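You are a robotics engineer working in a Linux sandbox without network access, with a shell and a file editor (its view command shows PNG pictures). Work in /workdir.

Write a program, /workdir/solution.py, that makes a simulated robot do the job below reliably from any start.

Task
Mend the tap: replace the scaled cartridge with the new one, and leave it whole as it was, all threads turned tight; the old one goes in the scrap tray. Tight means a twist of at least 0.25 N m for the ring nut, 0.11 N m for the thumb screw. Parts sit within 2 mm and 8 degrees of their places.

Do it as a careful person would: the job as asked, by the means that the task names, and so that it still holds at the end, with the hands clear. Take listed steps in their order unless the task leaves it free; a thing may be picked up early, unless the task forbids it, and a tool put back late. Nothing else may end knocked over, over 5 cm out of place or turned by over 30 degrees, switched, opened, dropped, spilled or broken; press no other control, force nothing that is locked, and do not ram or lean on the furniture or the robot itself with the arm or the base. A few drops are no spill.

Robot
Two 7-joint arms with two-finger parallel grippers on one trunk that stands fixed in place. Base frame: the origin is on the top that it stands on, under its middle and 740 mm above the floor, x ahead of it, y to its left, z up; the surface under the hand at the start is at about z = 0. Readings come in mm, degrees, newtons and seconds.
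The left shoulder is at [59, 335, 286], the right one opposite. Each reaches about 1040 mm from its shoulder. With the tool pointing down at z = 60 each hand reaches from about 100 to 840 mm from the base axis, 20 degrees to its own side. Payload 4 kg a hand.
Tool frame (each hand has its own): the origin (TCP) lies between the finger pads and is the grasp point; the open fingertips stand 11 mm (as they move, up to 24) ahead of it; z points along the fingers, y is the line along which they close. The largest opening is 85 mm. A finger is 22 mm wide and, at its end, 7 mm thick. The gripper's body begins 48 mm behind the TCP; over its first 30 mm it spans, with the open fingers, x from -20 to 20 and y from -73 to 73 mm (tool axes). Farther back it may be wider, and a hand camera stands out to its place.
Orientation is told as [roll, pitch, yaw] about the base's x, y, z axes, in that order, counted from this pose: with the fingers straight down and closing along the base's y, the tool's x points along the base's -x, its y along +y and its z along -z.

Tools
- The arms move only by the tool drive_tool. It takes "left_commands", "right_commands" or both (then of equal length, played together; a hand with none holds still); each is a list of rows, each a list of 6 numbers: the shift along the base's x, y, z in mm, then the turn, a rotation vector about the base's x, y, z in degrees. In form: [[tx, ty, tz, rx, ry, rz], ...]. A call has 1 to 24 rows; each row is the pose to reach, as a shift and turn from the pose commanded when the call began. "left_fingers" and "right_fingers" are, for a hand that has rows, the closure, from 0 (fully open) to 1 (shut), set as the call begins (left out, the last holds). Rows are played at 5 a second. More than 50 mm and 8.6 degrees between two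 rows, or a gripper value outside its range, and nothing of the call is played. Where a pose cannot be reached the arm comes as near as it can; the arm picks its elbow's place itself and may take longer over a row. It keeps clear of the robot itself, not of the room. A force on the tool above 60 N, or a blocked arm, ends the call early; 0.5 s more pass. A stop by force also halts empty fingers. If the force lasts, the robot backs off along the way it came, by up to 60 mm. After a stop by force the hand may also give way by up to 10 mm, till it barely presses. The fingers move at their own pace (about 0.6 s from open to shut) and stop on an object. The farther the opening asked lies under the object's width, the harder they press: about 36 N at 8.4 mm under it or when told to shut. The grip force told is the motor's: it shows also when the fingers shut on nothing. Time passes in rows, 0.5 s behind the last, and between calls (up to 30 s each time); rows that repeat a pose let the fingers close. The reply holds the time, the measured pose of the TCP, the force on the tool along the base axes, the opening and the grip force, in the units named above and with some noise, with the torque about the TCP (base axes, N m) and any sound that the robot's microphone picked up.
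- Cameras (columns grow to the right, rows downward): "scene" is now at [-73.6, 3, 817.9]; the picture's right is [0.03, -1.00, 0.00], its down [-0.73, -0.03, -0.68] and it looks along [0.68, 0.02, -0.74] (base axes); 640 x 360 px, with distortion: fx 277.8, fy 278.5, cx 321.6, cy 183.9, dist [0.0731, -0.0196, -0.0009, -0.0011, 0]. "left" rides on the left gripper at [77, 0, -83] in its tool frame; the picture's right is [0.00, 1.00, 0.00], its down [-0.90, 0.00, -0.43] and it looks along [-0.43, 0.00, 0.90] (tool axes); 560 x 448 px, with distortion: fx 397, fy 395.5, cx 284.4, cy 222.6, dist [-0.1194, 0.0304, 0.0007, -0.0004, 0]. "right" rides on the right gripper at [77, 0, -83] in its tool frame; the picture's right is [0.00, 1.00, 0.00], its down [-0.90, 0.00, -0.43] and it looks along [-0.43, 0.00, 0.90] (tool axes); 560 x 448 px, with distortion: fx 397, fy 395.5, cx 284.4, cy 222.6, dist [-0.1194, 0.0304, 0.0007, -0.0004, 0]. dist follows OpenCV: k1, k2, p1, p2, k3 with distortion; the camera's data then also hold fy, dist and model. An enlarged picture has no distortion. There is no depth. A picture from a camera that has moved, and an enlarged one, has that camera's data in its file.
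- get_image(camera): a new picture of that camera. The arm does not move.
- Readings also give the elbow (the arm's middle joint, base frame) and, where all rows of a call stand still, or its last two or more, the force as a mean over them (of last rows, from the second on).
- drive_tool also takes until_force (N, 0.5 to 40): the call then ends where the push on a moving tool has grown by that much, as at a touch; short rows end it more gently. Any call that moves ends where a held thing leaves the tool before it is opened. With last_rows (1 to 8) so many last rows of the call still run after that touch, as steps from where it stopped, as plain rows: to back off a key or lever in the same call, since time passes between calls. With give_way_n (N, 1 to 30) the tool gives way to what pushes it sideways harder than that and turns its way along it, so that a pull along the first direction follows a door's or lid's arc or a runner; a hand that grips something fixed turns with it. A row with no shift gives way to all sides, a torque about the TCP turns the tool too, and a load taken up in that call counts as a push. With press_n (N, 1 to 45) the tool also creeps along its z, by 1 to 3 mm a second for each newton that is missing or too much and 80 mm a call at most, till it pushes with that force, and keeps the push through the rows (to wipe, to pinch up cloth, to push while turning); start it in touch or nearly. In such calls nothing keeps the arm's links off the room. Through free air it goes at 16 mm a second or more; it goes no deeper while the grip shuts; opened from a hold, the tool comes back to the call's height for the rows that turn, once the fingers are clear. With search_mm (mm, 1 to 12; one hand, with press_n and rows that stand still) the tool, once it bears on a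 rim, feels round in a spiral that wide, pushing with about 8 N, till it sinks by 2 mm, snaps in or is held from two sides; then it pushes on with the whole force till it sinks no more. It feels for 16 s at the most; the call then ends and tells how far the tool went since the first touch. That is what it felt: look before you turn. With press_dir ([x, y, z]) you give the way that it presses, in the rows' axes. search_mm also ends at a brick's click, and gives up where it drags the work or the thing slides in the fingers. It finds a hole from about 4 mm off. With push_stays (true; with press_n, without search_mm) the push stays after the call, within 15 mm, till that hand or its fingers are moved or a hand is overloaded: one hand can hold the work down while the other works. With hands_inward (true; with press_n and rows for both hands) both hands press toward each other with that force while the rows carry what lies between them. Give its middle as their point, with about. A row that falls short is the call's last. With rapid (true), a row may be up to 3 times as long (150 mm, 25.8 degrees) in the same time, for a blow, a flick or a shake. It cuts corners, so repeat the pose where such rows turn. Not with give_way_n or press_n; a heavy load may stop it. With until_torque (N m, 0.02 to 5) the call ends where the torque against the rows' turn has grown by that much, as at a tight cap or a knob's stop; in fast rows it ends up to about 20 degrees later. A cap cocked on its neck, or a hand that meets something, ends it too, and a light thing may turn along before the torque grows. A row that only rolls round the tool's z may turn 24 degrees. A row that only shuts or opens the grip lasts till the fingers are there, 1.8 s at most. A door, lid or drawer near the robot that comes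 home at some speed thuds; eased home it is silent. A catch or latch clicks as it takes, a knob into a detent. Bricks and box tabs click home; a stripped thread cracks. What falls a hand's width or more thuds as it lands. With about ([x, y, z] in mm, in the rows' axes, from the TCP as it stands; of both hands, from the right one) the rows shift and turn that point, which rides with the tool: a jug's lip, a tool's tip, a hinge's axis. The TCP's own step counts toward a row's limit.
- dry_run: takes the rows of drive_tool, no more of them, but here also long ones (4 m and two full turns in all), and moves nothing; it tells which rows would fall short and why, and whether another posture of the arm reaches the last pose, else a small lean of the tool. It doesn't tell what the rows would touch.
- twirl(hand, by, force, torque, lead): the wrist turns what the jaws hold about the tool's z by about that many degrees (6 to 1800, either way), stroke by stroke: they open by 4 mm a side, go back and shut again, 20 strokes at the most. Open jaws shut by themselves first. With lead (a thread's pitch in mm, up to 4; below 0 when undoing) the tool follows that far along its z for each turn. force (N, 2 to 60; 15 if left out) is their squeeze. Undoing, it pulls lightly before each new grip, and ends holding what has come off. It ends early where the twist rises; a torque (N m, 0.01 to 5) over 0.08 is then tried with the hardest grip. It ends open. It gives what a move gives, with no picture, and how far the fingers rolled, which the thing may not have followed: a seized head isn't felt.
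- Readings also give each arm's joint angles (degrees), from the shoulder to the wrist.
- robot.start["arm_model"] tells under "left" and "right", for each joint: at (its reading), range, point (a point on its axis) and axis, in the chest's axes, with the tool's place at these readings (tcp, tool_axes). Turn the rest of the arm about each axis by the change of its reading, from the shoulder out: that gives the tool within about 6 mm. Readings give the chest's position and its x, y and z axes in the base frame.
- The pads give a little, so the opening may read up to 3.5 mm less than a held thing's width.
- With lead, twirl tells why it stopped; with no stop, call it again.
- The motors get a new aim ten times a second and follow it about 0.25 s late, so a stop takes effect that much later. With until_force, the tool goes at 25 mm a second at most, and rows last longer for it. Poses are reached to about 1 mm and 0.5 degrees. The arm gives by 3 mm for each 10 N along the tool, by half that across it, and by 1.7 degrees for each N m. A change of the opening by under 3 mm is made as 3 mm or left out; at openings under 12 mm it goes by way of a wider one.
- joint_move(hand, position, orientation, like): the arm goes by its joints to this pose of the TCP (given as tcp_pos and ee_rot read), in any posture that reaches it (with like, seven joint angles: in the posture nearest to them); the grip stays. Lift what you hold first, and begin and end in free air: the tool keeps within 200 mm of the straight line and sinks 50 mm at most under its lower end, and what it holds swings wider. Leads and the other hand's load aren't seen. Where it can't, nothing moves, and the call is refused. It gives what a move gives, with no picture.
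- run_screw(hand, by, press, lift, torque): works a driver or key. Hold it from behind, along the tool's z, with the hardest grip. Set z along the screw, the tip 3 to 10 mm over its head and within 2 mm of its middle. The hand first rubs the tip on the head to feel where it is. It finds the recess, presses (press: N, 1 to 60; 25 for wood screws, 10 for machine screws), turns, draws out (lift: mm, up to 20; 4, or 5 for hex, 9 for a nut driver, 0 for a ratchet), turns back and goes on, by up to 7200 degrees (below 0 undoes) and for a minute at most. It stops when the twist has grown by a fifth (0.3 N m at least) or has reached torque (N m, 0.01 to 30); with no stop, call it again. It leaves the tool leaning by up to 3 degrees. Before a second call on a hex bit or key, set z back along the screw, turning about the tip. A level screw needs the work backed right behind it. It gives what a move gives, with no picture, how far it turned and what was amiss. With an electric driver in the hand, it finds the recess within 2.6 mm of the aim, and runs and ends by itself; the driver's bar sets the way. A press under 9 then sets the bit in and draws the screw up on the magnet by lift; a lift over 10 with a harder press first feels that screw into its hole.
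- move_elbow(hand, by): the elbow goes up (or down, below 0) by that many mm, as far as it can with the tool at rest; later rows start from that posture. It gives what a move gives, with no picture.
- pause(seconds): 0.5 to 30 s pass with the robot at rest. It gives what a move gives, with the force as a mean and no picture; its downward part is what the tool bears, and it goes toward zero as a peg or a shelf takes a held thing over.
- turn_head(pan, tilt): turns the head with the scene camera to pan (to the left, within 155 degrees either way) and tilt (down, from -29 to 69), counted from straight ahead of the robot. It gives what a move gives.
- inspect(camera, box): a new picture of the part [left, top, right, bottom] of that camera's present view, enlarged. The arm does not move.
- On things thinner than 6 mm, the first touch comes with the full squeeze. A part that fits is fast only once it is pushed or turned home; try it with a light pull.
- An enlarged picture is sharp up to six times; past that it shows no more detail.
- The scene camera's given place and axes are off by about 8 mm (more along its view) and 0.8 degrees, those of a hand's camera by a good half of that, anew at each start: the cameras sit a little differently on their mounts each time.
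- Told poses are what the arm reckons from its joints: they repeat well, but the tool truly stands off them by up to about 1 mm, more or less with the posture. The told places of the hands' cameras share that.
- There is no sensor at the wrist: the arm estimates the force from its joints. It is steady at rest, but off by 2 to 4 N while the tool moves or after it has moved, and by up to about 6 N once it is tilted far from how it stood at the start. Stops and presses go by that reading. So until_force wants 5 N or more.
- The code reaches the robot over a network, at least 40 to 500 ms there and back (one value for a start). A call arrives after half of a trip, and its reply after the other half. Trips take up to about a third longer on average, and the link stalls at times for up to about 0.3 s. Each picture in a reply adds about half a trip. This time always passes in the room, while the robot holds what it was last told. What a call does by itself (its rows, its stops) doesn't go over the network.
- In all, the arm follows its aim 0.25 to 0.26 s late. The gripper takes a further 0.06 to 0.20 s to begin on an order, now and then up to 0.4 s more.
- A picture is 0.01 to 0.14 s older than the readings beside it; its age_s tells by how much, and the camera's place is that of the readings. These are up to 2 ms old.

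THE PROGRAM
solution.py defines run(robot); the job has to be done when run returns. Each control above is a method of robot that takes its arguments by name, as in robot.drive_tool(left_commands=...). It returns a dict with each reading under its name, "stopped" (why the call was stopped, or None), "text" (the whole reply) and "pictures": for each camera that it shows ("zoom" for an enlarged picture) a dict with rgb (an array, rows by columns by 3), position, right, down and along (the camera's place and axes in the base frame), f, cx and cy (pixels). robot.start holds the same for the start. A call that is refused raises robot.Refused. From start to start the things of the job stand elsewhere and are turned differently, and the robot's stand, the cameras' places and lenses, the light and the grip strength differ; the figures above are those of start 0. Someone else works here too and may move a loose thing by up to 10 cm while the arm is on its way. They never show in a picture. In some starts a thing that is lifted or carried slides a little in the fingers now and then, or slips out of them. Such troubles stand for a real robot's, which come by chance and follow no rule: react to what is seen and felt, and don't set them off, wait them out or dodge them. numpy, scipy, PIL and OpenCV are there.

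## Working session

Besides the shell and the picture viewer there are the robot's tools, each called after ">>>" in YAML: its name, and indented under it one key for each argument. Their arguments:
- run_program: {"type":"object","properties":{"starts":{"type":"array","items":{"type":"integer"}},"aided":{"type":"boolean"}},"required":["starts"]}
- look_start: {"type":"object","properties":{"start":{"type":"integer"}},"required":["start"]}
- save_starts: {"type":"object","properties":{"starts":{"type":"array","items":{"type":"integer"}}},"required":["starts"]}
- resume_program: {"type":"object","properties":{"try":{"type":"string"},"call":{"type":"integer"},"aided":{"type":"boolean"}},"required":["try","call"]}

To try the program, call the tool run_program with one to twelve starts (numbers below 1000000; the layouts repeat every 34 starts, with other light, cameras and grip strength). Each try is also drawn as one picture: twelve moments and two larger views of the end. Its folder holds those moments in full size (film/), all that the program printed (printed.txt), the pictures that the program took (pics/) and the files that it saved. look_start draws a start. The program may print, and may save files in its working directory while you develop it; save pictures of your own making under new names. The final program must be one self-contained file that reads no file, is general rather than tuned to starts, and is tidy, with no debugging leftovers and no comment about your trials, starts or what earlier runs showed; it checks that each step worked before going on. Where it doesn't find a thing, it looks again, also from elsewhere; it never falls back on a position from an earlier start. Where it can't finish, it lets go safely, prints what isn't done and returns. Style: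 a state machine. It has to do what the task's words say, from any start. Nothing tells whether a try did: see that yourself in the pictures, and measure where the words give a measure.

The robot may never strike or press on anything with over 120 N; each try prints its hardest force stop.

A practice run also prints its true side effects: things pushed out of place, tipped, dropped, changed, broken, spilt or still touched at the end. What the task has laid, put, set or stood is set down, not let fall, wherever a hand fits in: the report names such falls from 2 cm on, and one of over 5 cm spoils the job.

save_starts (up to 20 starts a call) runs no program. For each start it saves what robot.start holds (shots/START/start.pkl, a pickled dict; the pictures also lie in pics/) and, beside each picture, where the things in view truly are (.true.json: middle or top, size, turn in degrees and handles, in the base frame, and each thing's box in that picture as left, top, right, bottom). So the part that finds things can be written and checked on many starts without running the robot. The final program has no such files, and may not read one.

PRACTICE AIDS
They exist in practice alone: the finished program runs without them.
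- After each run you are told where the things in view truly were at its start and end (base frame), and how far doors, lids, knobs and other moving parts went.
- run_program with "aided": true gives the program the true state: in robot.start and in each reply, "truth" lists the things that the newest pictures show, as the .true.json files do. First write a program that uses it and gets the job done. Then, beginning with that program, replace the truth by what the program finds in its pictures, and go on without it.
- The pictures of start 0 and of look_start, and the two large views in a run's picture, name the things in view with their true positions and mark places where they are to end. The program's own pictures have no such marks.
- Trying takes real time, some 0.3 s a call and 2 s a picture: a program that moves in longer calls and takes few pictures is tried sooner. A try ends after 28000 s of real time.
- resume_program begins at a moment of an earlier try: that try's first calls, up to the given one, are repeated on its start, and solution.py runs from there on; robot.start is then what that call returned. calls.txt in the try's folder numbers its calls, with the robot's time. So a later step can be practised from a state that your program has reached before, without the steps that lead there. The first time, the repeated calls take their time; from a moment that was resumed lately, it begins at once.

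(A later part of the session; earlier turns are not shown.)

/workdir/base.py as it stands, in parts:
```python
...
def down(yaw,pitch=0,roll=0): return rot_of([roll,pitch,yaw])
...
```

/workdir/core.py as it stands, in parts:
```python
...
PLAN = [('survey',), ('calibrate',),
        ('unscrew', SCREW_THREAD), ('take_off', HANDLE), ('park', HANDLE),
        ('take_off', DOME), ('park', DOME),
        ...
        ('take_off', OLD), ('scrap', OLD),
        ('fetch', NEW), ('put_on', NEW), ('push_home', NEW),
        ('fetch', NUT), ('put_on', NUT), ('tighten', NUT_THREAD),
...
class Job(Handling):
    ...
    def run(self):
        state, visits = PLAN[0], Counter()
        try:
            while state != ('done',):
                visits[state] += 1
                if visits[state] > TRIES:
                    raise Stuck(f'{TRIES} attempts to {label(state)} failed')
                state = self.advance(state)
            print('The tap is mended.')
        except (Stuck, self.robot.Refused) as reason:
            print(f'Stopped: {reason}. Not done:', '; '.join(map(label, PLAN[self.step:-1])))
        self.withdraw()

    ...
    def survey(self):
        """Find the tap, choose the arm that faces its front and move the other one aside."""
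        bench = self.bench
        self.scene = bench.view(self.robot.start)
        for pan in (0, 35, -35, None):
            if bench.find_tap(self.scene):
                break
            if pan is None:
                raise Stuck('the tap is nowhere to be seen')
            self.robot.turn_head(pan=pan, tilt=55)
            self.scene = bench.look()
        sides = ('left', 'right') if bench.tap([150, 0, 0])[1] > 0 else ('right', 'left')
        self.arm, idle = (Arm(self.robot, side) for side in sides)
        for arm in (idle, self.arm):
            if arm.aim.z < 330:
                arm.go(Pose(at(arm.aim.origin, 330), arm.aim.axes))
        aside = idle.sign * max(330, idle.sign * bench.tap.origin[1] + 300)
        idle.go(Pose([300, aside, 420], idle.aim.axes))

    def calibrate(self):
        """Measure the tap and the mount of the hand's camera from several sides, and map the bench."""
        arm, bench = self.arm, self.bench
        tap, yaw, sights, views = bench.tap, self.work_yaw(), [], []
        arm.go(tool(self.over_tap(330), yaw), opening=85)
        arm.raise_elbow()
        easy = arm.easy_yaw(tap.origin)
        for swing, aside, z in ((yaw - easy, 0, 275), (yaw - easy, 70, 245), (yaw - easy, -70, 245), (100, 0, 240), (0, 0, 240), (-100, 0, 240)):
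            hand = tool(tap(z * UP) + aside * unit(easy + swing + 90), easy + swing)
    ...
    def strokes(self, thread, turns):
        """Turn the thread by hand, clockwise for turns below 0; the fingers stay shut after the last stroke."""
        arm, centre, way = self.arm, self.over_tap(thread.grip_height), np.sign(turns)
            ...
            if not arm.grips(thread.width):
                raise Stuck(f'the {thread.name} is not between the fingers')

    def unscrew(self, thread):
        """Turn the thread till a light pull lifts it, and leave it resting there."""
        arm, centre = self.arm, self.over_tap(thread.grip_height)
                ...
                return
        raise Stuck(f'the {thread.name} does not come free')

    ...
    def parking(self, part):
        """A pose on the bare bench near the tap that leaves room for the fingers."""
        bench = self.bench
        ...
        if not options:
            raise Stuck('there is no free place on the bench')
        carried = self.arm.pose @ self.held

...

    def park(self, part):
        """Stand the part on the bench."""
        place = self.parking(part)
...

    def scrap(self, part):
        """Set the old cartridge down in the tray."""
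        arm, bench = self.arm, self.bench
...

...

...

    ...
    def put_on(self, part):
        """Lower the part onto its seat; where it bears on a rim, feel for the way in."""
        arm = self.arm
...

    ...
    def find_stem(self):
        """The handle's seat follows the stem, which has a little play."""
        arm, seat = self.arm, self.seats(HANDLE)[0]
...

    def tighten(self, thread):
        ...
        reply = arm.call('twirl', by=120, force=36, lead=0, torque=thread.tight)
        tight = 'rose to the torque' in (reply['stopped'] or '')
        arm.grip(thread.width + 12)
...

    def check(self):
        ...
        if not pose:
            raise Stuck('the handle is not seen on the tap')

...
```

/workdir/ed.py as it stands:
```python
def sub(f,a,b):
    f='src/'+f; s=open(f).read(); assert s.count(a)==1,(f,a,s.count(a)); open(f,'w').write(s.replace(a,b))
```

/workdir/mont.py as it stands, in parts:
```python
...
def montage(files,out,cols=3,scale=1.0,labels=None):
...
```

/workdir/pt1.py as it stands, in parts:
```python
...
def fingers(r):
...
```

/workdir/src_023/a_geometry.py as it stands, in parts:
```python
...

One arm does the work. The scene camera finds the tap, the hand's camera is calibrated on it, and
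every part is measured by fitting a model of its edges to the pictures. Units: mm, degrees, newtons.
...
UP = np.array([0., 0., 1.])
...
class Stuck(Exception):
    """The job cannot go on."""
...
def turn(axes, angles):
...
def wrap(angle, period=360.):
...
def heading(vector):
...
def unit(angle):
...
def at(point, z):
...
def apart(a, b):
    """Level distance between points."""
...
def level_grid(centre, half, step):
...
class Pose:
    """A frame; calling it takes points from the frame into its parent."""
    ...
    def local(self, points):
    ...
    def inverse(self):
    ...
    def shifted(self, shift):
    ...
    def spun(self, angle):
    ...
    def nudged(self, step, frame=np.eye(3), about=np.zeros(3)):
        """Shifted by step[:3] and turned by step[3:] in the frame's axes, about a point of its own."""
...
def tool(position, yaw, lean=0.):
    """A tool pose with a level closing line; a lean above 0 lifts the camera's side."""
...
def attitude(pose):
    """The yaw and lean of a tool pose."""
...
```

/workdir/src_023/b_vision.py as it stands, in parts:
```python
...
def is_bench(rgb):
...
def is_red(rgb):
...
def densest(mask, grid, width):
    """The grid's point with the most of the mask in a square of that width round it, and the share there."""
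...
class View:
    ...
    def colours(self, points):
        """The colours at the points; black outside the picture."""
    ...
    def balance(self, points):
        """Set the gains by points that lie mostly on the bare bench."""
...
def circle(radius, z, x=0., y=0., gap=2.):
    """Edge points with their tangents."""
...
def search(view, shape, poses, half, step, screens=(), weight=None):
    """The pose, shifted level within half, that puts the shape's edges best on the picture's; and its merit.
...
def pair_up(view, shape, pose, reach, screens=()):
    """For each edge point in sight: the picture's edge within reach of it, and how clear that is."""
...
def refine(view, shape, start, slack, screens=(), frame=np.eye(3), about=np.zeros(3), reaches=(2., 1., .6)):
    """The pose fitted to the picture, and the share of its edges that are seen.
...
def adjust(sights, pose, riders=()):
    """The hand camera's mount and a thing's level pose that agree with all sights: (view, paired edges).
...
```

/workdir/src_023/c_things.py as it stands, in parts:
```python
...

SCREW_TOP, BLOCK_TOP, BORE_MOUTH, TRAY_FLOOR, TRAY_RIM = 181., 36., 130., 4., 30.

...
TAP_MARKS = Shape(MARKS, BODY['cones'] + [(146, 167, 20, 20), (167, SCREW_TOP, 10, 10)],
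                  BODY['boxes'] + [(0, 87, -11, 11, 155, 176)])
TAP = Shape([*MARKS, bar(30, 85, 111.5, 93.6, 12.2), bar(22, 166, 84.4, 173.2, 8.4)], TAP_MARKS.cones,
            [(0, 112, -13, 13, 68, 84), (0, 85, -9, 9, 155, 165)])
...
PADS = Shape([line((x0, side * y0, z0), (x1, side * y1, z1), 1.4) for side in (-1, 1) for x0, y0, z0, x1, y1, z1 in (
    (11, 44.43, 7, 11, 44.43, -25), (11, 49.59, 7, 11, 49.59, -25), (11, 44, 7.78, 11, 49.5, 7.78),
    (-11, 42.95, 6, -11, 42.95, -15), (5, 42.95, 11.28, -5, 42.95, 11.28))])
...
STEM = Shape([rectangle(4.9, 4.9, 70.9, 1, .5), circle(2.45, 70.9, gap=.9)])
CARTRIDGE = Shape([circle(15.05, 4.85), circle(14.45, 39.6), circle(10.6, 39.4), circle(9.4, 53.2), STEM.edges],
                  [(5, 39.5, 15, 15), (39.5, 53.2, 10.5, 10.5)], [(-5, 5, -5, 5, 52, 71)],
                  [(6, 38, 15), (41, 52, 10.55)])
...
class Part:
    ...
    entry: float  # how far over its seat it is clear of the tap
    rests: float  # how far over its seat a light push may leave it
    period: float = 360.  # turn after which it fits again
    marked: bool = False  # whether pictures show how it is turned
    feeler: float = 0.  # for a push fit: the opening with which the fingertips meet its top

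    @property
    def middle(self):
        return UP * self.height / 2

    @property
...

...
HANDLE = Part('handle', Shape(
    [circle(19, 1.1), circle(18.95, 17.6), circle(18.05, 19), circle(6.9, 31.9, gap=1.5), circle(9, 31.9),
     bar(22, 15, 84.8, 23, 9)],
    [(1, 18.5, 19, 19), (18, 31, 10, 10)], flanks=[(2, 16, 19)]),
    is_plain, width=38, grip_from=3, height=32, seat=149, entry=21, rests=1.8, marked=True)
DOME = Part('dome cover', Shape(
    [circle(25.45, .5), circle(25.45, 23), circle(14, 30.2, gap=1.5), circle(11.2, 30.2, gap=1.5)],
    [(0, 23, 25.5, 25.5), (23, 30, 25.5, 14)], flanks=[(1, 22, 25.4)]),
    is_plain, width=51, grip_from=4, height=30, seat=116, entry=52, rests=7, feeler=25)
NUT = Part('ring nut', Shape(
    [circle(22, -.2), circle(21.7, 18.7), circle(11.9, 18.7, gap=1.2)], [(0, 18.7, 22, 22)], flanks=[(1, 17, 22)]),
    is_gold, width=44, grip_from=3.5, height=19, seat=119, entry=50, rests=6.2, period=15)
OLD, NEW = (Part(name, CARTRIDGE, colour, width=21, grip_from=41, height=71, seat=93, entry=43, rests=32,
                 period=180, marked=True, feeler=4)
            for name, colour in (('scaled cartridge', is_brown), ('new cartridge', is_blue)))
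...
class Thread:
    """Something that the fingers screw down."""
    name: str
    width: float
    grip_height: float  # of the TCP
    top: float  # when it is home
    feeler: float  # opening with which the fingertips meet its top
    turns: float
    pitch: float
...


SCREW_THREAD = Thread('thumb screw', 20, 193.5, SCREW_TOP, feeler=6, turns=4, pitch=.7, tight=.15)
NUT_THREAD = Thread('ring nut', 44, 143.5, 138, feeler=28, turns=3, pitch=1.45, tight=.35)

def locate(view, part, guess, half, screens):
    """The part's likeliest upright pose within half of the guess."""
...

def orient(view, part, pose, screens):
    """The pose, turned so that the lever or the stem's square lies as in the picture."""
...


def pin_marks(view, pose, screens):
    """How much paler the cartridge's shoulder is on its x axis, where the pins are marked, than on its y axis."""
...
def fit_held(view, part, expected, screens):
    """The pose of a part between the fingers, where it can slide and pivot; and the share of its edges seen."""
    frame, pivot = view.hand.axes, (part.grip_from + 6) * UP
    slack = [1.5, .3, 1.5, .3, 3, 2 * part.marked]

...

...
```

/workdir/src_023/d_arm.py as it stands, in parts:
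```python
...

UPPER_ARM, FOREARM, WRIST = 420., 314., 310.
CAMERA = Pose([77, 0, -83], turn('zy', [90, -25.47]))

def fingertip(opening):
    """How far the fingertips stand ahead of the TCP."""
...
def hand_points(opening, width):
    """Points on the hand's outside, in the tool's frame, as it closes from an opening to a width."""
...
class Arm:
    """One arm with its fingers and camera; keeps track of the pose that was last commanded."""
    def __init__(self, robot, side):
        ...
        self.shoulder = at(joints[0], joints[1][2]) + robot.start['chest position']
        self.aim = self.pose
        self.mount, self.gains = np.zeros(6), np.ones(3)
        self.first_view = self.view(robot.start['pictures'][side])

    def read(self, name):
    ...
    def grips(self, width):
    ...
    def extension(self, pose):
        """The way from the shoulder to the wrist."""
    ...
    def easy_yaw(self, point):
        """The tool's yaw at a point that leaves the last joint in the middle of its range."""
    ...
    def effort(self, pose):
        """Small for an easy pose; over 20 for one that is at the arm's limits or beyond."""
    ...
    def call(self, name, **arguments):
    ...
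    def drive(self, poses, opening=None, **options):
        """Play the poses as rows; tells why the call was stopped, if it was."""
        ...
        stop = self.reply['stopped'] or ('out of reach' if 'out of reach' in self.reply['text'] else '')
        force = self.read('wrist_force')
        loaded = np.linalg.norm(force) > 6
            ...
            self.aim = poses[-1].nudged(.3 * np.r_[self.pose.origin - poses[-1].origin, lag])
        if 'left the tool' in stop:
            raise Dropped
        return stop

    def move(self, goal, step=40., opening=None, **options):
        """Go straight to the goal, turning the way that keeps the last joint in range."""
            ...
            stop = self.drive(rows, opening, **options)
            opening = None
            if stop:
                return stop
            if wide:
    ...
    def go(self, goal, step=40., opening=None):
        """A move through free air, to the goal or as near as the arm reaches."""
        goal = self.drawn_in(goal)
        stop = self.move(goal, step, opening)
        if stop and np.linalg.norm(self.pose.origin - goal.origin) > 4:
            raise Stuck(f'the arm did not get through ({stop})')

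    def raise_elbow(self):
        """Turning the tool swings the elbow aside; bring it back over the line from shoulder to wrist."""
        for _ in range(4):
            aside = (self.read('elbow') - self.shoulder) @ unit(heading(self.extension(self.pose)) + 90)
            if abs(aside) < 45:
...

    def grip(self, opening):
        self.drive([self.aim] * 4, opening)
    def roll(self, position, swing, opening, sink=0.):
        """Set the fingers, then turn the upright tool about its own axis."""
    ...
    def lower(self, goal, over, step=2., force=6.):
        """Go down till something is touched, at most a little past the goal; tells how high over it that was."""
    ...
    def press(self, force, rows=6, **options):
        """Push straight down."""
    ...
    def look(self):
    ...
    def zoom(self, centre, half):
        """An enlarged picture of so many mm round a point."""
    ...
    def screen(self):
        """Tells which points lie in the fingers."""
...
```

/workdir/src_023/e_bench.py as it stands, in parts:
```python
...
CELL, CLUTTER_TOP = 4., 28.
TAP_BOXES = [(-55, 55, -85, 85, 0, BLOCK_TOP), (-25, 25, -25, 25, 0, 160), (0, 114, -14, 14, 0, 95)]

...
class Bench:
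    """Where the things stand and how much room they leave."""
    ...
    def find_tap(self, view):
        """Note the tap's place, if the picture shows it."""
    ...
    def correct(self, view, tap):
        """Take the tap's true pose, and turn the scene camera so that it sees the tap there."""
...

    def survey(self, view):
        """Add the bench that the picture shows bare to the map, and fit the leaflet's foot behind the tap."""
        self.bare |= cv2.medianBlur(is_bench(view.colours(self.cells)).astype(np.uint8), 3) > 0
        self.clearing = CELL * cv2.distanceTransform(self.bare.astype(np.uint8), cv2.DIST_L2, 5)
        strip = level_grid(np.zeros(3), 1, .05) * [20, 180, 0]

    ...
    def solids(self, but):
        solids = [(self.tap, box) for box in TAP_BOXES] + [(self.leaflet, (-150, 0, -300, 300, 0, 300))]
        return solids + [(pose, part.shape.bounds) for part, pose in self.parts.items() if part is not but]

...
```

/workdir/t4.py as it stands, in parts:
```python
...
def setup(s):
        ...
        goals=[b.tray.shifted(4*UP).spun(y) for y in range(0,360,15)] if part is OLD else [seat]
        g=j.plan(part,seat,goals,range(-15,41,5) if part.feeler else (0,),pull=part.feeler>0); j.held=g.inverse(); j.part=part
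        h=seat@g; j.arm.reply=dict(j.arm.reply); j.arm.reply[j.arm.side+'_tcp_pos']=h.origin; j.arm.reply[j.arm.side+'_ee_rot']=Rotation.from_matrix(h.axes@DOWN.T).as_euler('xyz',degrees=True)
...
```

```bash
cd /workdir && python3 - <<'E'
from ed import sub
# things
sub('c_things.py','''    rests: float  # how far over its seat a light push may leave it
    period: float = 360.  # turn after which it fits again
    marked: bool = False  # whether pictures show how it is turned
    feeler: float = 0.  # for a push fit: the opening with which the fingertips meet its top

    @property
    def middle(self):
        return UP * self.height / 2
''','''    loose: float  # how far over its seat it rests before it is pushed or screwed down
    feeler: float  # the opening with which the fingertips meet its top
    period: float = 360.  # turn after which it fits again
    marked: bool = False  # whether pictures show how it is turned
    snug: bool = False  # whether it is a push fit

    @property
    def middle(self):
        return UP * self.height / 2

    @property
    def pivot(self):
        """The point between the fingers."""
        return UP * (self.grip_from + 6)
''')
sub('c_things.py','entry=21, rests=1.8, marked=True)','entry=21, loose=0, feeler=0, marked=True)')
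sub('c_things.py','entry=52, rests=7, feeler=25)','entry=52, loose=4, feeler=25, period=15, snug=True)')
sub('c_things.py','entry=50, rests=6.2, period=15)','entry=50, loose=4.4, feeler=28, period=15)')
sub('c_things.py','''entry=43, rests=32,
                 period=180, marked=True, feeler=4)''','''entry=43, loose=27.5,
                 feeler=0, period=180, marked=True, snug=True)''')
sub('c_things.py','''    """Something that the fingers screw down."""
    name: str
    width: float
    grip_height: float  # of the TCP
    top: float  # when it is home
    feeler: float  # opening with which the fingertips meet its top
''','''    """Something that the fingers screw down."""
    name: str
    part: Part  # whose top it is
    width: float
    grip_height: float  # of the TCP
''')
sub('c_things.py',"Thread('thumb screw', 20, 193.5, SCREW_TOP, feeler=6, turns=4","Thread('thumb screw', HANDLE, width=20, grip_height=193.5, turns=4")
sub('c_things.py',"Thread('ring nut', 44, 143.5, 138, feeler=28, turns=3","Thread('ring nut', NUT, width=44, grip_height=143.5, turns=3")
sub('c_things.py',"frame, pivot = view.hand.axes, (part.grip_from + 6) * UP","frame, pivot = view.hand.axes, part.pivot")
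sub('c_things.py','''def orient(view''','''def stance(view, pose, screens):
    """The pose of a cartridge, which stands on its two pins or has tipped sideways onto its rim."""
    upright = Pose(at(pose(NEW.middle), pose.z), turn('z', pose.yaw))
    tipped = [upright.nudged(np.r_[0, 0, -.2, TIPPED * unit(way)], about=NEW.middle) for way in range(0, 360, 15)]
    return search(view, CARTRIDGE, [upright, *tipped], 7, .7, screens)[0]


def orient(view''')
sub('c_things.py',"SCREW_TOP, BLOCK_TOP, BORE_MOUTH, TRAY_FLOOR, TRAY_RIM = 181., 36., 130., 4., 30.","SCREW_TOP, BLOCK_TOP, TRAY_FLOOR, TRAY_RIM, TIPPED = 181., 36., 4., 30., 13.2")
# arm
sub('d_arm.py','''        self.aim = self.pose
        self.mount, self.gains''','''        self.aim, self.holding = self.pose, False
        self.mount, self.gains''')
sub('d_arm.py',"        if 'left the tool' in stop:\n            raise Dropped","        if LET_SLIP in stop and self.holding:\n            raise Dropped")
sub('d_arm.py',"UPPER_ARM, FOREARM, WRIST = 420., 314., 310.","UPPER_ARM, FOREARM, WRIST = 420., 314., 310.\nLET_SLIP = 'left the tool'")
sub('d_arm.py','''            opening = None
            if stop:
                return stop''','''            opening = None
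            if stop:
                return self.move(goal, step, **options) if LET_SLIP in stop else stop''')
sub('d_arm.py','''        stop = self.move(goal, step, opening)
        if stop and np.linalg.norm''','''        stop = self.move(goal, step, opening)
        if stop == 'out of reach' and np.linalg.norm(self.pose.origin - goal.origin) > 4:
            self.untangle()
            self.move(Pose(at(goal.origin, self.aim.z), goal.axes))
            stop = self.move(goal, step)
        if stop and np.linalg.norm''')
sub('d_arm.py','''        for _ in range(4):
            aside =''','''        if abs(self.read('joint angles')[2]) > 100:
            self.untangle()
        for _ in range(4):
            aside =''')
sub('d_arm.py','''    def grip(self, opening):''','''    def untangle(self):
        """Rise, and go by the joints to the posture with the elbow up."""
        start = self.aim
        way = self.extension(start)
        self.move(Pose(at(start.origin, 340), start.axes))
        easy = at(self.shoulder + 430 * unit(heading(way)), 340)
        like = [-self.sign * heading(way), 20, 0, 100, 0, 60, 0]
        self.call('joint_move', position=easy.tolist(), orientation=[0, 0, float(wrap(self.easy_yaw(easy)))],
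                  like=[float(angle) for angle in like])
        self.move(Pose(at(start.origin, 340), start.axes))

    def grip(self, opening):''')
E
cat > src/f_hand.py <<'E'
# ---------------------------------------------------------------- handling

TRANSIT, HOVER, MARGIN = 236., 46., 24.


def levelled(pose, grasp, anchor):
    """The tool's pose for a grasp on a part at this pose, with a level closing line; exact at the part's anchor."""
    hand = pose @ grasp
    hand = tool(hand.origin, *attitude(hand))
    return hand.shifted(pose(anchor) - hand(grasp.local(anchor)))


class Handling:
    """The skills that the job is made of."""

    def __init__(self, robot):
        self.robot, self.bench = robot, Bench(robot)
        self.arm = None
        self.part = self.held = None  # what the fingers hold, and its pose in the tool's frame

    def over_tap(self, z):
        return self.bench.tap(z * UP)

    def work_yaw(self):
        """The easier of the two yaws that keep the fingers off the lever."""
        easy = self.arm.easy_yaw(self.bench.tap.origin)
        return easy + wrap(self.bench.tap.yaw - easy, 180)

    def seats(self, part):
        first = 90 if part.shape is CARTRIDGE else 0
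        return [(self.bench.tap @ Pose(part.seat * UP)).spun(first + yaw) for yaw in np.arange(0, 360, part.period)]

    def cost(self, pose, part):
        """How awkward or cramped it is to handle the part with the tool at this pose."""
        if apart(pose.origin, self.bench.tap.origin) < 25:
            return self.arm.effort(pose)
        room = self.bench.room(pose(hand_points(part.width + MARGIN, part.width)), part).min()
        return self.arm.effort(pose) + max(0, 12 - room) ** 2 / 4

    def plan(self, part, pose, goals, leans=(0,), pull=False):
        """The grasp that suits the part where it stands and at the best of the goals."""
        def near_cost(grasp):
            hand = pose @ grasp
            return self.cost(hand, part) + pull * max(0, apart(self.arm.extension(hand), 0) - 520) / 5

        def cost(grasp):
            return near_cost(grasp) + min(self.arm.effort(goal @ grasp) for goal in goals)

        yaws = (0, 180) if part is HANDLE else range(0, 360, 10)
        grasps = sorted((part.grasp(yaw, lean) for yaw in yaws for lean in leans), key=near_cost)
        return min(grasps[:160], key=cost)

    def travel(self, goal, opening=None):
        """Go to the goal by way of a height that clears everything."""
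        arm = self.arm
        if arm.aim.z < TRANSIT - 4:
            arm.go(Pose(at(arm.aim.origin, TRANSIT), arm.aim.axes))
        arm.raise_elbow()
        arm.go(Pose(at(goal.origin, max(TRANSIT, goal.z)), goal.axes), opening=opening)
        arm.raise_elbow()
        arm.go(goal)
        if self.part and not arm.grips(self.part.width):
            raise Dropped

    def viewpoint(self, point, but=None):
        """An easy pose from which the hand's camera sees the point."""
        def cost(pose, back):
            ray = np.linspace(at(point, 25), pose(CAMERA.origin), 40)
            hidden = any(screen(ray).any() for screen in self.bench.screens(but))
            cramped = self.bench.room(pose(hand_points(85, 85))).min() < 25
            return self.arm.effort(pose) + 10 * hidden + 50 * cramped + abs(back - 35) / 30

        options = [(tool(at(point - back * unit(yaw), TRANSIT), yaw), back)
                   for yaw in range(0, 360, 15) for back in (-30, 35, 90, 150)]
        return min(options, key=lambda option: cost(*option))[0]

    def round_about(self, pose):
        """The pose, then others farther and farther from it, as far as the arm can look."""
        places = [pose] + [pose.shifted(far * unit(way)) for far in (130, 300) for way in range(0, 360, 60)]
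        return [place for place in places if apart(place.origin, self.arm.shoulder) < 950 and place.origin[0] > 0]

    def blinds(self, but=None):
        """All that may be in the way of the hand's camera."""
        carried = [self.part.shape.screen(self.arm.pose @ self.held)] if self.part else []
        return [self.arm.screen(), *carried, *self.bench.screens(but)]

    def sight(self, part, guess, half=10., turned=False):
        """The part's pose near the guess from an enlarged picture, or None."""
        view = self.arm.zoom(guess(part.middle), 90 if part is HANDLE and turned else 62 if part is HANDLE else 45)
        screens, tips = self.blinds(part), part.shape is CARTRIDGE
        pose, _ = locate(view, part, guess, half, screens)
        if turned and tips:
            pose = stance(view, pose, screens)
        if turned and part.marked:
            pose = orient(view, part, pose, screens)
        give = float(pose.tilt > 5)
        pose, share = refine(view, part.shape, pose, [2, 2, give / 2, give, give, 3 * part.marked], screens)
        if turned and part is NEW and pin_marks(view, pose, screens) < 0:
            pose = pose.spun(90)
        return pose if share > .45 and part.colour(view.colours(pose(part.skin))).mean() > .2 else None

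    def find(self, part):
        """Look for the part where it was last seen, and then farther round."""
        arm, bench = self.arm, self.bench
        for place in self.round_about(bench.parts.get(part, bench.tap)):
            self.travel(self.viewpoint(place.origin, part), 85)
            guess = Pose(at(place.origin, bench.tap.z), turn('z', place.yaw))
            guess, merit = locate(arm.look(), part, guess, 144, self.blinds(part))
            if merit > .15 and apart(guess.origin, place.origin) > 40:
                self.travel(self.viewpoint(guess.origin, part))
            pose = merit > .15 and self.sight(part, guess, turned=True)
            if pose:
                bench.parts[part] = pose
                return pose
        raise Stuck(f'the {part.name} is nowhere to be seen')

    def find_tray(self):
        """Look for the tray where it was last seen, and then farther round."""
        bench = self.bench
        for place in self.round_about(bench.tray or bench.tap):
            self.travel(self.viewpoint(place.origin))
            if bench.find_tray(self.arm.look(), self.blinds()):
                return
        raise Stuck('the scrap tray is nowhere to be seen')

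    def close_on(self, part, pose):
        """Shut the fingers on the part at this pose; tells whether they hold it."""
        arm = self.arm
        held = arm.pose.inverse() @ pose
        arm.grip(0)
        if not arm.grips(part.width):
            arm.grip(min(85, part.width + MARGIN))
            return False
        # The fingers draw the part to their middle and square it up between them.
        skew = np.cross(held.axes[:, 2], [0, 1, 0]) * np.degrees(np.arcsin(held.axes[1, 2]))
        self.part, self.held = part, held.nudged(np.r_[0, -held(part.pivot)[1], 0, -skew], about=part.pivot)
        arm.holding = True
        self.bench.parts.pop(part, None)
        return True

    def let_go(self):
        width = self.part.width
        self.part, self.held, self.arm.holding = None, None, False
        self.arm.drive([self.arm.pose] * 5, min(85, width + MARGIN))

    def measure(self):
        """Fit the held part in the picture: it may have slid or pivoted between the fingers."""
        arm, part = self.arm, self.part
        view = arm.zoom((arm.pose @ self.held)(part.middle), 45)
        pose, share = fit_held(view, part, view.hand @ self.held, [arm.screen()])
        if share > .45:
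            self.held = view.hand.inverse() @ pose

    def hand_for(self, goal):
        """The tool's pose that brings the held part to the goal."""
        return levelled(goal, self.held.inverse(), np.zeros(3))

    def carry(self, goal):
        """Carry the held part to high over the goal."""
        hand = self.hand_for(goal)
        self.travel(Pose(at(hand.origin, TRANSIT), hand.axes))

    def approach(self, goal, height):
        """See how the held part sits in the fingers and bring it to so high over the goal."""
        self.measure()
        hand = self.hand_for(goal)
        self.arm.go(hand.shifted(height * UP), 25)
        return hand

    def feel(self, part, highest=0., force=8.):
        """Press on the tap with the fingertips; tells how far over the seated part's top they bear."""
        arm = self.arm
        hand = tool(self.over_tap(part.seat + part.height + fingertip(part.feeler)), self.work_yaw())
        clear = (highest + 10) * UP
        if apart(arm.aim.origin, hand.origin) > 3 or abs(attitude(arm.aim)[1]) > 3:
            self.travel(hand.shifted(clear))
        else:
            hand = tool(hand.origin, attitude(arm.aim)[0])
            arm.go(hand.shifted(clear))
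        arm.grip(part.feeler)
        arm.lower(hand, 4, 2, 5)
        if force > 8:
            arm.press(force, 8)
        arm.press(8, 4)
        height = arm.pose.z - hand.z
        arm.go(hand.shifted((max(height, 0) + 10) * UP))
        return height
E
cat > src/g_job.py <<'E'
# ---------------------------------------------------------------- the job

STROKE, TRIES, SEATED = 138., 6, .9
PLAN = [('survey',), ('calibrate',),
        ('unscrew', SCREW_THREAD), ('take_off', HANDLE), ('park', HANDLE),
        ('take_off', DOME), ('park', DOME),
        ('unscrew', NUT_THREAD), ('take_off', NUT), ('park', NUT),
        ('take_off', OLD), ('scrap', OLD),
        ('fetch', NEW), ('put_on', NEW), ('push_home', NEW),
        ('fetch', NUT), ('put_on', NUT), ('tighten', NUT_THREAD),
        ('fetch', DOME), ('put_on', DOME), ('push_home', DOME),
        ('fetch', HANDLE), ('put_on', HANDLE), ('tighten', SCREW_THREAD),
        ('check',), ('done',)]


def label(state):
    return ' the '.join([state[0].replace('_', ' '), *(thing.name for thing in state[1:])])


class Job(Handling):
    """The state machine. A state is a method's name with its thing.

    A state that has worked returns nothing, and the plan goes on; else it returns the state to go to first.
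    """

    def __init__(self, robot):
        super().__init__(robot)
        self.step = 0  # the place in the plan
        self.high = {NUT: NUT.loose}  # how far over its seat a part lies on the tap
        self.scene = self.stem = None

    def run(self):
        state, visits = PLAN[0], Counter()
        try:
            while state != ('done',):
                visits[state] += 1
                if visits[state] > TRIES:
                    raise Stuck(f'{TRIES} attempts to {label(state)} failed')
                state = self.advance(state)
            print('The tap is mended.')
        except (Stuck, self.robot.Refused) as reason:
            print(f'Stopped: {reason}. Not done:', '; '.join(map(label, PLAN[self.step:-1])))
        self.withdraw()

    def advance(self, state):
        try:
            detour = getattr(self, state[0])(*state[1:])
        except Dropped:
            detour = ('recover', self.part)
        if not detour and state == PLAN[self.step]:
            self.step += 1
        return detour or PLAN[self.step]

    def refit(self, part, height):
        """Go back in the plan, to put the part on anew."""
        self.step, self.high[part] = PLAN.index(('put_on', part)), height
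        return ('take_off', part) if height > -2 else ('fetch', part)

    def survey(self):
        """Find the tap, choose the arm that faces its front and move the other one aside."""
        bench = self.bench
        self.scene = bench.view(self.robot.start)
        for pan in (0, 35, -35, None):
            if bench.find_tap(self.scene):
                break
            if pan is None:
                raise Stuck('the tap is nowhere to be seen')
            self.robot.turn_head(pan=pan, tilt=55)
            self.scene = bench.look()
        sides = ('left', 'right') if bench.tap([150, 0, 0])[1] > 0 else ('right', 'left')
        self.arm, idle = (Arm(self.robot, side) for side in sides)
        for arm in (idle, self.arm):
            if arm.aim.z < 330:
                arm.go(Pose(at(arm.aim.origin, 330), arm.aim.axes))
        aside = idle.sign * max(330, idle.sign * bench.tap.origin[1] + 300)
        idle.go(Pose([300, aside, 420], idle.aim.axes))

    def calibrate(self):
        """Measure the tap and the mount of the hand's camera from several sides, and map the bench."""
        arm, bench = self.arm, self.bench
        tap, sights, views = bench.tap, [], []
        easy, square = arm.easy_yaw(tap.origin), self.work_yaw()
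        arm.go(tool(self.over_tap(330), square), opening=85)
        for yaw, aside, z in ((square, 0, 275), (square, 70, 245), (square, -70, 245),
                              (easy + 100, 0, 240), (easy, 0, 240), (easy - 100, 0, 240)):
            arm.raise_elbow()
            arm.go(tool(tap(z * UP) + aside * unit(yaw + 90), yaw))
            view, screens = arm.look(), [arm.screen()]
            half, turns = (8, (0,)) if sights else (45, range(-10, 11, 2))
            seen, _ = search(view, TAP, [tap.spun(angle) for angle in turns], half, 2 if half > 8 else 1, screens)
            seen, share = refine(view, TAP_MARKS, seen, [3, 3, 3, 1, 1, 2], screens)
            if share > .4:
                tap = Pose(at(seen.origin, 0), turn('z', seen.yaw))
                close = arm.zoom(seen(BLOCK_TOP * UP), 95)
                closer, _ = refine(close, TAP_MARKS, seen, [1, 1, 1, .3, .3, .5], screens)
                sights += [(view, pair_up(view, TAP_MARKS, seen, .8, screens)),
                           (close, pair_up(close, TAP_MARKS, closer, .8, screens))]
                views.append(view)
        if len(views) < 4:
            return ('calibrate',)
        _, tap = adjust(sights, tap)
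        bench.correct(self.scene, tap)
        bench.survey(self.scene)
        level = self.feel(HANDLE)
        if abs(level) > 4:
            return ('calibrate',)
        pads = [refine(view, PADS, search(view, PADS, [view.hand], 3, .25)[0], [1, 1, 1, 0, 0, 0])[0] for view in views]
        riders = [(view, pair_up(view, PADS, seen, .8)) for view, seen in zip(views, pads)]
        arm.mount, bench.tap = adjust(sights, tap.shifted(level * UP), riders)
        views[0].balance(bench.cells[bench.clearing > 15])
        arm.gains = views[0].gains
        for view in views:
            view.gains = arm.gains
            bench.survey(view)
        bench.find_tray(self.scene)
        sightings = [locate(view, NEW, bench.tap, 312, bench.screens()) for view in views]
        guess, merit = max(sightings, key=lambda sighting: sighting[1])
        if merit > .15:
            bench.parts[NEW] = guess

    def strokes(self, thread, turns):
        """Turn the thread by hand, clockwise for turns below 0; the fingers stay shut after the last stroke."""
        arm, centre, way = self.arm, self.over_tap(thread.grip_height), np.sign(turns)
        first = arm.easy_yaw(centre) - way * STROKE / 2
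        arm.grip(thread.width + 12)
        for _ in range(int(np.ceil(abs(turns) * 360 / STROKE))):
            arm.roll(at(centre, arm.aim.z), wrap(first - attitude(arm.aim)[0]), thread.width + 12)
            if abs(arm.aim.z - centre[2]) > 2:
                arm.lower(tool(centre, first), 0, 4, 10)
            arm.roll(centre, way * STROKE, 0, sink=way < 0)
            if not arm.grips(thread.width):
                raise Stuck(f'the {thread.name} is not between the fingers')

    def unscrew(self, thread):
        """Turn the thread till a light pull lifts it, and leave it resting there."""
        arm, centre = self.arm, self.over_tap(thread.grip_height)
        self.travel(tool(centre + 30 * UP, self.work_yaw()), thread.width + 12)
        for turns in (thread.turns + .15, .7, .7, 1.5):
            self.strokes(thread, turns)
            rest = arm.aim
            arm.move(rest.shifted(6 * UP), 1.5, until_force=9)
            free = arm.pose.z > rest.z + 4 and arm.grips(thread.width) and abs(arm.read('wrist_force')[2]) < 6
            arm.lower(rest, 1, 1, 5)
            if free:
                arm.grip(thread.width + MARGIN)
                return
        raise Stuck(f'the {thread.name} does not come free')

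    def take_off(self, part):
        """Grip the part on the tap and draw it off."""
        if self.part is part:
            return
        arm, bench = self.arm, self.bench
        seat = self.seats(part)[0]
        pose, goals = seat.shifted(self.high.get(part, 0) * UP), [seat]
        if part is OLD and bench.tray:
            goals = [bench.tray.shifted(TRAY_FLOOR * UP).spun(yaw) for yaw in range(0, 360, 15)]
        grasp = self.plan(part, seat, goals, range(-15, 41, 5) if part.snug else (0,), pull=part.snug)
        hand, seated = pose @ grasp, seat @ grasp
        self.travel(hand.shifted(HOVER * UP), part.width + MARGIN)
        if arm.lower(hand, 0, 5, 10) > 2 or not self.close_on(part, pose):
            return ('take_off', part)
        while arm.pose.z < seated.z + part.loose + 10:
            before = arm.pose.z
            stop = arm.move(Pose(at(hand.origin, before + 12), hand.axes), 1.5, until_force=40 if part.snug else 12)
            if arm.pose.z < before + 1.5 or stop and not part.snug:
                arm.go(Pose(at(hand.origin, arm.pose.z), hand.axes))
                self.let_go()
                return {HANDLE: ('unscrew', SCREW_THREAD), NUT: ('unscrew', NUT_THREAD)}.get(part, ('take_off', part))
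        arm.go(seated.shifted((part.entry + 6) * UP), 8)

    def parking(self, part):
        """A pose on the bare bench near the tap that leaves room for the fingers."""
        bench, front = self.bench, self.bench.tap([100, 0, 0])
        spots = level_grid(bench.tap.origin, 420, 15).reshape(-1, 3)
        reach, room = apart(spots, self.arm.shoulder), bench.room(spots + 5 * UP) - part.width / 2
        awkward = apart(spots, front) / 40 + np.clip(60 - room, 0, None) / 4 + np.clip(340 - reach, 0, None) / 20
        usable = (reach > 270) & (reach < 640) & (room > 32)
        options = [(Pose(spots[index], turn('z', bench.tap.yaw + yaw)), awkward[index])
                   for index in np.flatnonzero(usable)[np.argsort(awkward[usable])[:40]] for yaw in range(0, 360, 30)]
        if not options:
            raise Stuck('there is no free place on the bench')
        carried = self.arm.pose @ self.held

        def cost(pose):
            room = bench.room(pose(part.shape.edges[::4, :3])).min()
            return self.cost(self.hand_for(pose), part) + max(0, 35 - room) / 2 + abs(wrap(pose.yaw - carried.yaw)) / 60
        return min(options, key=lambda option: cost(option[0]) + option[1])[0]

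    def park(self, part):
        """Stand the part on the bench."""
        arm, bench = self.arm, self.bench
        place = self.parking(part)
        self.carry(place)
        if not bench.still_bare(arm.look(), place.origin, part.width / 2 + 25, self.blinds()):
            return ('park', part)
        hand = self.approach(place, 16)
        if arm.lower(hand, 12) > 7:
            bench.block(place.origin, part.width / 2)
            return ('park', part)
        self.let_go()
        bench.parts[part] = place
        arm.go(hand.shifted(HOVER * UP))
        bench.parts[part] = self.sight(part, place) or self.find(part)

    def scrap(self, part):
        """Set the old cartridge down in the tray."""
        arm, bench = self.arm, self.bench

        def best_place():
            places = [bench.tray @ Pose([x, y, TRAY_FLOOR], turn('z', yaw))
                      for x in (-20, 0, 20) for y in (-10, 0, 10) for yaw in range(0, 360, 10)]
            return min(places, key=lambda place: arm.effort(self.hand_for(place)) + apart(place.origin, bench.tray.origin) / 10)

        if bench.find_tray(bench.look()) or bench.tray:
            self.carry(best_place())
        if not bench.find_tray(arm.look(), self.blinds()):
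            self.find_tray()
        place = best_place()
        if apart(self.hand_for(place).origin, arm.aim.origin) > 25:
            self.carry(place)
        hand = self.approach(place, TRAY_RIM + 8)
        if arm.lower(hand, 12) > 10:
            return ('scrap', part)
        self.let_go()
        arm.go(hand.shifted(70 * UP - 30 * hand.axes[:, 2]))
        if not bench.in_tray(arm.zoom(place(part.middle), 60), part):
            bench.parts[part] = place
            return ('fetch', part)

    def fetch(self, part):
        """Pick the part up from the bench."""
        if self.part is part:
            return
        arm = self.arm
        pose = self.find(part)
        grasp = self.plan(part, pose, self.seats(part), (0,) if part is HANDLE else range(-30, 31, 5))
        self.travel(levelled(pose, grasp, part.pivot).shifted(HOVER * UP), part.width + MARGIN)
        pose = self.sight(part, pose)
        if not pose:
            return ('fetch', part)
        hand = levelled(pose, grasp, part.pivot)
        arm.go(hand.shifted((part.height - part.grip_from + 6) * UP))
        if arm.lower(hand, 0, 4, 7) > 2:
            return ('fetch', part)
        last = self.sight(part, pose, 4)
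        if not last or apart(last.origin, pose.origin) > 3 or not self.close_on(part, last):
            return ('fetch', part)
        arm.go(hand.shifted(HOVER * UP), 10)

    def put_on(self, part):
        """Lower the part onto its seat; where it bears on a rim, feel for the way in."""
        arm = self.arm
        seats = [self.stem] if part is HANDLE else self.seats(part)
        seat = min(seats, key=lambda seat: self.cost(self.hand_for(seat), part))
        self.carry(seat)
        hand = self.approach(seat, part.entry)
        if arm.lower(hand.shifted(part.loose * UP), 5) > 2.5:
            arm.press(8, search_mm=3)
        if not -3 < arm.pose.z - hand.z < part.loose + 2.5:
            arm.go(Pose(at(arm.aim.origin, hand.z + part.entry), hand.axes), 5)
            return ('put_on', part)
        for force in (22, 30, 36) if part is NEW else ():
            if arm.pose.z > hand.z + 1.5:
                arm.press(force, 8)
        self.high[part] = arm.pose.z - hand.z
        self.let_go()

    def push_home(self, part):
        for force in (22, 34, 45, 45):
            self.high[part] = self.feel(part, max(self.high[part], 0) + 6, force)
            if self.high[part] < SEATED:
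                break
        if abs(self.high[part]) > SEATED * 2 or self.high[part] > SEATED:
            return self.refit(part, self.high[part])
        if part is DOME:
            self.find_stem()

    def find_stem(self):
        """The handle's seat follows the stem, which has a little play."""
        arm, seat = self.arm, self.seats(HANDLE)[0]
        foot = seat.shifted((NEW.seat - HANDLE.seat) * UP)
        self.travel(tool(self.over_tap(215), self.work_yaw()), 60)
        view = arm.zoom(foot(NEW.height * UP), 20)
        pose, _ = search(view, STEM, [foot.spun(yaw) for yaw in range(-8, 9, 2)], 2, .25)
        pose, share = refine(view, STEM, pose, [1, 1, 0, 0, 0, 3], reaches=(.8, .5))
        self.stem = Pose(at(pose.origin, seat.z), pose.axes) if share > .5 else seat

    def tighten(self, thread):
        arm, part = self.arm, thread.part
        loose = self.feel(part, 8)
        if not -2 < loose < thread.turns * thread.pitch + 3:
            return self.refit(part, loose)
        self.strokes(thread, -np.clip(loose / thread.pitch, 0, thread.turns) - 1)
        arm.roll(self.over_tap(thread.grip_height), STROKE * .8, thread.width + 12)
        reply = arm.call('twirl', by=120, force=36, lead=0, torque=thread.tight)
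        tight = 'rose to the torque' in (reply['stopped'] or '')
        arm.grip(thread.width + 12)
        if abs(self.feel(part, 4)) > SEATED or not tight:
            return ('tighten', thread)

    def check(self):
        seat = self.seats(HANDLE)[0]
        self.travel(tool(self.over_tap(TRANSIT + 30), self.work_yaw()), 85)
        if not self.sight(HANDLE, seat, 3, turned=True):
            raise Stuck('the handle is not seen on the tap')

    def recover(self, part):
        """Find a part that has left the fingers: on the tap, or else on the bench."""
        last = self.arm.pose @ self.held
        self.let_go()
        if apart(last.origin, self.bench.tap.origin) < 15:
            self.high[part] = self.feel(part, part.entry)
            if self.high[part] > -2:
                return ('take_off', part)
        self.bench.parts[part] = Pose(at(last.origin, self.bench.tap.z), turn('z', last.yaw))
        return ('fetch', part)

    def withdraw(self):
        """Set down what is still held and raise the hand clear of the tap."""
        arm = self.arm
        try:
            if self.part:
                self.park(self.part)
            if arm:
                arm.go(Pose(at(arm.aim.origin, max(arm.aim.z, 280)), arm.aim.axes))
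        except (Stuck, Dropped, self.robot.Refused) as reason:
            print(f'The hand could not withdraw: {reason}')


def run(robot):
    Job(robot).run()
E
python3 - <<'E'
from ed import sub
sub('e_bench.py','''        self.bare |= cv2.medianBlur(is_bench(view.colours(self.cells)).astype(np.uint8), 3) > 0
        self.clearing = CELL * cv2.distanceTransform(self.bare.astype(np.uint8), cv2.DIST_L2, 5)
''','''        self.remap(self.bare | self.shown_bare(view))
''')
sub('e_bench.py','''    def survey(self, view):''','''    def in_tray(self, view, part):
        """Whether the picture shows the part's colour with the tray's all round it."""
        grid = level_grid(self.tray(20 * UP), 70, 2)
        middle, share = densest(part.colour(view.colours(grid)) & ~is_red(view.colours(grid)), grid, 24)
        return share > .5 and is_red(view.colours(middle + circle(32, 0)[:, :3])).mean() > .4

    def shown_bare(self, view):
        return cv2.medianBlur(is_bench(view.colours(self.cells)).astype(np.uint8), 3) > 0

    def remap(self, bare):
        self.bare = bare
        self.clearing = CELL * cv2.distanceTransform(bare.astype(np.uint8), cv2.DIST_L2, 5)

    def block(self, point, radius):
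        self.remap(self.bare & (apart(self.cells, point) > radius))

    def still_bare(self, view, point, radius, screens):
        """Whether the picture shows nothing within the radius of the point; what it does show goes on the map."""
        taken = (apart(self.cells, point) < radius) & ~self.shown_bare(view)
        taken[taken] = ~view.hidden(self.cells[taken], screens)
        taken = cv2.erode(taken.astype(np.uint8), np.ones((4, 4), np.uint8)) > 0
        self.remap(self.bare & ~taken)
        return not taken.any()

    def survey(self, view):''')
sub('e_bench.py','''        return solids + [''','''        solids += [(Pose(np.zeros(3)), TRUNK)]
        return solids + [''')
sub('e_bench.py','TAP_BOXES = ','TRUNK = (-200, 130, -130, 130, 0, 700)\nTAP_BOXES = ')
E
./build.sh -n; cat > c12.py <<'E'
from t4 import *
ims=[]
for s in (0,2,26,12):
    j,T=setup(s); b=j.bench; v=b.view(j.robot.start); 
    g=b.cells[20:300,60:330]; im=np.clip(v.colours(g),0,255).astype(np.uint8); im[b.bare[20:300,60:330]&((np.indices(g.shape[:2]).sum(0)%4)==0)]=(255,255,0); ims.append(im[::-1,::-1])
montage(ims,'my/m.png',4,1.4)
E
python3 c12.py; sed -i 's/if part.feeler else (0,),pull=part.feeler>0/if part.snug else (0,),pull=part.snug/' t4.py; python3 t4.py 0 2 26 12 | cut -c1-175
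```

```text
0 right [  60.  -329.9  285.7] tray err [-2.  2. -4.]
  off handle [600  30 175] att [-90   0] tw 56 eff 0.5 cost 0.5 -> [195.  30.] [ 630 -165   26] att [-120    0] tw 44 eff 0.3 cost 0.3
  off dome c [595  27 144] att [-150   25] tw -5 eff 2.5 cost 2.5 -> [ 210. -105.] [ 490 -183   28] att [-150   25] tw 16 eff 2.5 cost 2.5
  off ring n [600  30 145] att [-150    0] tw -4 eff 0.0 cost 0.0 -> [ 165. -210.] [ 390 -135   26] att [-150    0] tw -1 eff 0.0 cost 0.0
  off scaled [592  23 160] att [-140   35] tw 9 eff 3.5 cost 3.5 -> [ 28. 288.] [879  -2  71] att [-155   35] tw 4 eff 3.5 cost 3.5
  on  new ca [532 -74  65] att [-173    0] tw -21 eff 0.1 cost 0.1 -> [600  30 158] att [-120    0] tw 26 eff 0.1 cost 0.1 view 35 1
  on  ring n [ 390 -135   26] att [-150    0] tw -1 eff 0.0 cost 0.0 -> [600  30 145] att [-150    0] tw -4 eff 0.0 cost 0.0 view 35 -1
  on  dome c [ 495 -180   25] att [-160    0] tw 1 eff 0.0 cost 0.0 -> [600  30 141] att [-145    0] tw 1 eff 0.0 cost 0.0 view 35 -4
  on  handle [ 630 -165   26] att [-120    0] tw 44 eff 0.3 cost 0.3 -> [600  30 175] att [-90   0] tw 56 eff 0.5 cost 0.5 view 35 -1
5.2
2 left [ 59.9 330.1 285.9] tray err [ 2.  2. -4.]
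  off handle [380 250 175] att [-180    0] tw 14 eff 0.0 cost 0.0 -> [105. 150.] [275 100  26] att [-180    0] tw 47 eff 0.3 cost 0.3
  off dome c [380 250 141] att [-190    0] tw 4 eff 0.0 cost 0.0 -> [165. 255.] [215  -5  25] att [-190    0] tw 55 eff 0.5 cost 0.5
  off ring n [380 250 145] att [-190    0] tw 4 eff 0.0 cost 0.0 -> [-105. -240.] [485 490  26] att [-190    0] tw -31 eff 0.1 cost 0.1
  off scaled [380 250 158] att [-190    0] tw 4 eff 0.0 cost 0.0 -> [ 28. 288.] [352 -38  69] att [-235    0] tw -3 eff 0.0 cost 0.0
  on  new ca [235 345  67] att [-183  -15] tw -5 eff 1.5 cost 1.5 -> [384 252 160] att [-160  -15] tw 27 eff 1.6 cost 1.6 view 35 -4
  on  ring n [485 490  26] att [-160    0] tw -1 eff 0.0 cost 0.0 -> [380 250 145] att [-190    0] tw 4 eff 0.0 cost 0.0 view 35 -5
  on  dome c [215  -5  25] att [-240    0] tw 5 eff 0.0 cost 0.0 -> [380 250 141] att [-195    0] tw -1 eff 0.0 cost 0.0 view 35 5
  on  handle [275 100  26] att [-180    0] tw 47 eff 0.3 cost 0.3 -> [380 250 175] att [-180    0] tw 14 eff 0.0 cost 0.0 view 35 2
5.3
26 right [  60.1 -330.   285.8] tray err [-2. 13. -4.]
  off handle [ 380 -250  175] att [-180    0] tw -14 eff 0.0 cost 0.0 -> [ 120. -135.] [ 260 -115   26] att [-180    0] tw -47 eff 0.3 cost 0.3
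  off dome c [ 380 -250  141] att [-170    0] tw -4 eff 0.0 cost 0.0 -> [ 150. -240.] [230 -10  25] att [-170    0] tw -52 eff 0.4 cost 0.4
  off ring n [ 380 -250  145] att [-170    0] tw -4 eff 0.0 cost 0.0 -> [  75. -330.] [305  80  26] att [-170    0] tw -49 eff 0.4 cost 0.4
  off scaled [ 380 -250  158] att [-170    0] tw -4 eff 0.0 cost 0.0 -> [ 32. 277.] [ 348 -527   69] att [-215    0] tw -1 eff 0.0 cost 0.0
  on  new ca [ 274 -211   66] att [-80  -5] tw 65 eff 1.2 cost 1.2 -> [ 380 -248  159] att [-80  -5] tw 81 eff 1.5 cost 1.5 view 35 1
  on  ring n [305  80  26] att [-120    0] tw 1 eff 0.0 cost 0.0 -> [ 380 -250  145] att [-165    0] tw 1 eff 0.0 cost 0.0 view 35 1
  on  dome c [230 -10  25] att [-120    0] tw -2 eff 0.0 cost 0.0 -> [ 380 -250  141] att [-165    0] tw 1 eff 0.0 cost 0.0 view 35 -2
  on  handle [ 260 -115   26] att [-180    0] tw -47 eff 0.3 cost 0.3 -> [ 380 -250  175] att [-180    0] tw -14 eff 0.0 cost 0.0 view 35 -2
5.3
12 right [  60.  -330.1  285.9] tray err [-9.  2. -4.]
  off handle [500  30 175] att [-90   0] tw 51 eff 0.4 cost 0.4 -> [165. -75.] [ 425 -135   26] att [-90   0] tw 62 eff 0.6 cost 0.6
  off dome c [498  28 142] att [-140   10] tw 1 eff 1.0 cost 1.0 -> [210.  30.] [ 528 -182   26] att [-140   10] tw 25 eff 1.1 cost 1.1
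  off ring n [500  30 145] att [-140    0] tw 1 eff 0.0 cost 0.0 -> [180. 150.] [ 650 -150   26] att [-140    0] tw 23 eff 0.1 cost 0.1
  off scaled [496  27 160] att [-140   15] tw 1 eff 1.5 cost 1.5 -> [ 28. 281.] [777   0  71] att [-155   15] tw 0 eff 1.5 cost 1.5
  on  new ca [ 226 -173   66] att [-135   -5] tw 1 eff 0.5 cost 0.5 -> [501  31 159] att [-140   -5] tw 1 eff 0.5 cost 0.5 view 35 1
  on  ring n [ 650 -150   26] att [-160    0] tw 3 eff 0.0 cost 0.0 -> [500  30 145] att [-145    0] tw -4 eff 0.0 cost 0.0 view 35 -2
  on  dome c [ 530 -180   25] att [-160    0] tw 2 eff 0.0 cost 0.0 -> [500  30 141] att [-145    0] tw -4 eff 0.0 cost 0.0 view 35 -3
  on  handle [ 425 -135   26] att [-90   0] tw 62 eff 0.6 cost 0.6 -> [500  30 175] att [-90   0] tw 51 eff 0.4 cost 0.4 view 35 2
5.6
```

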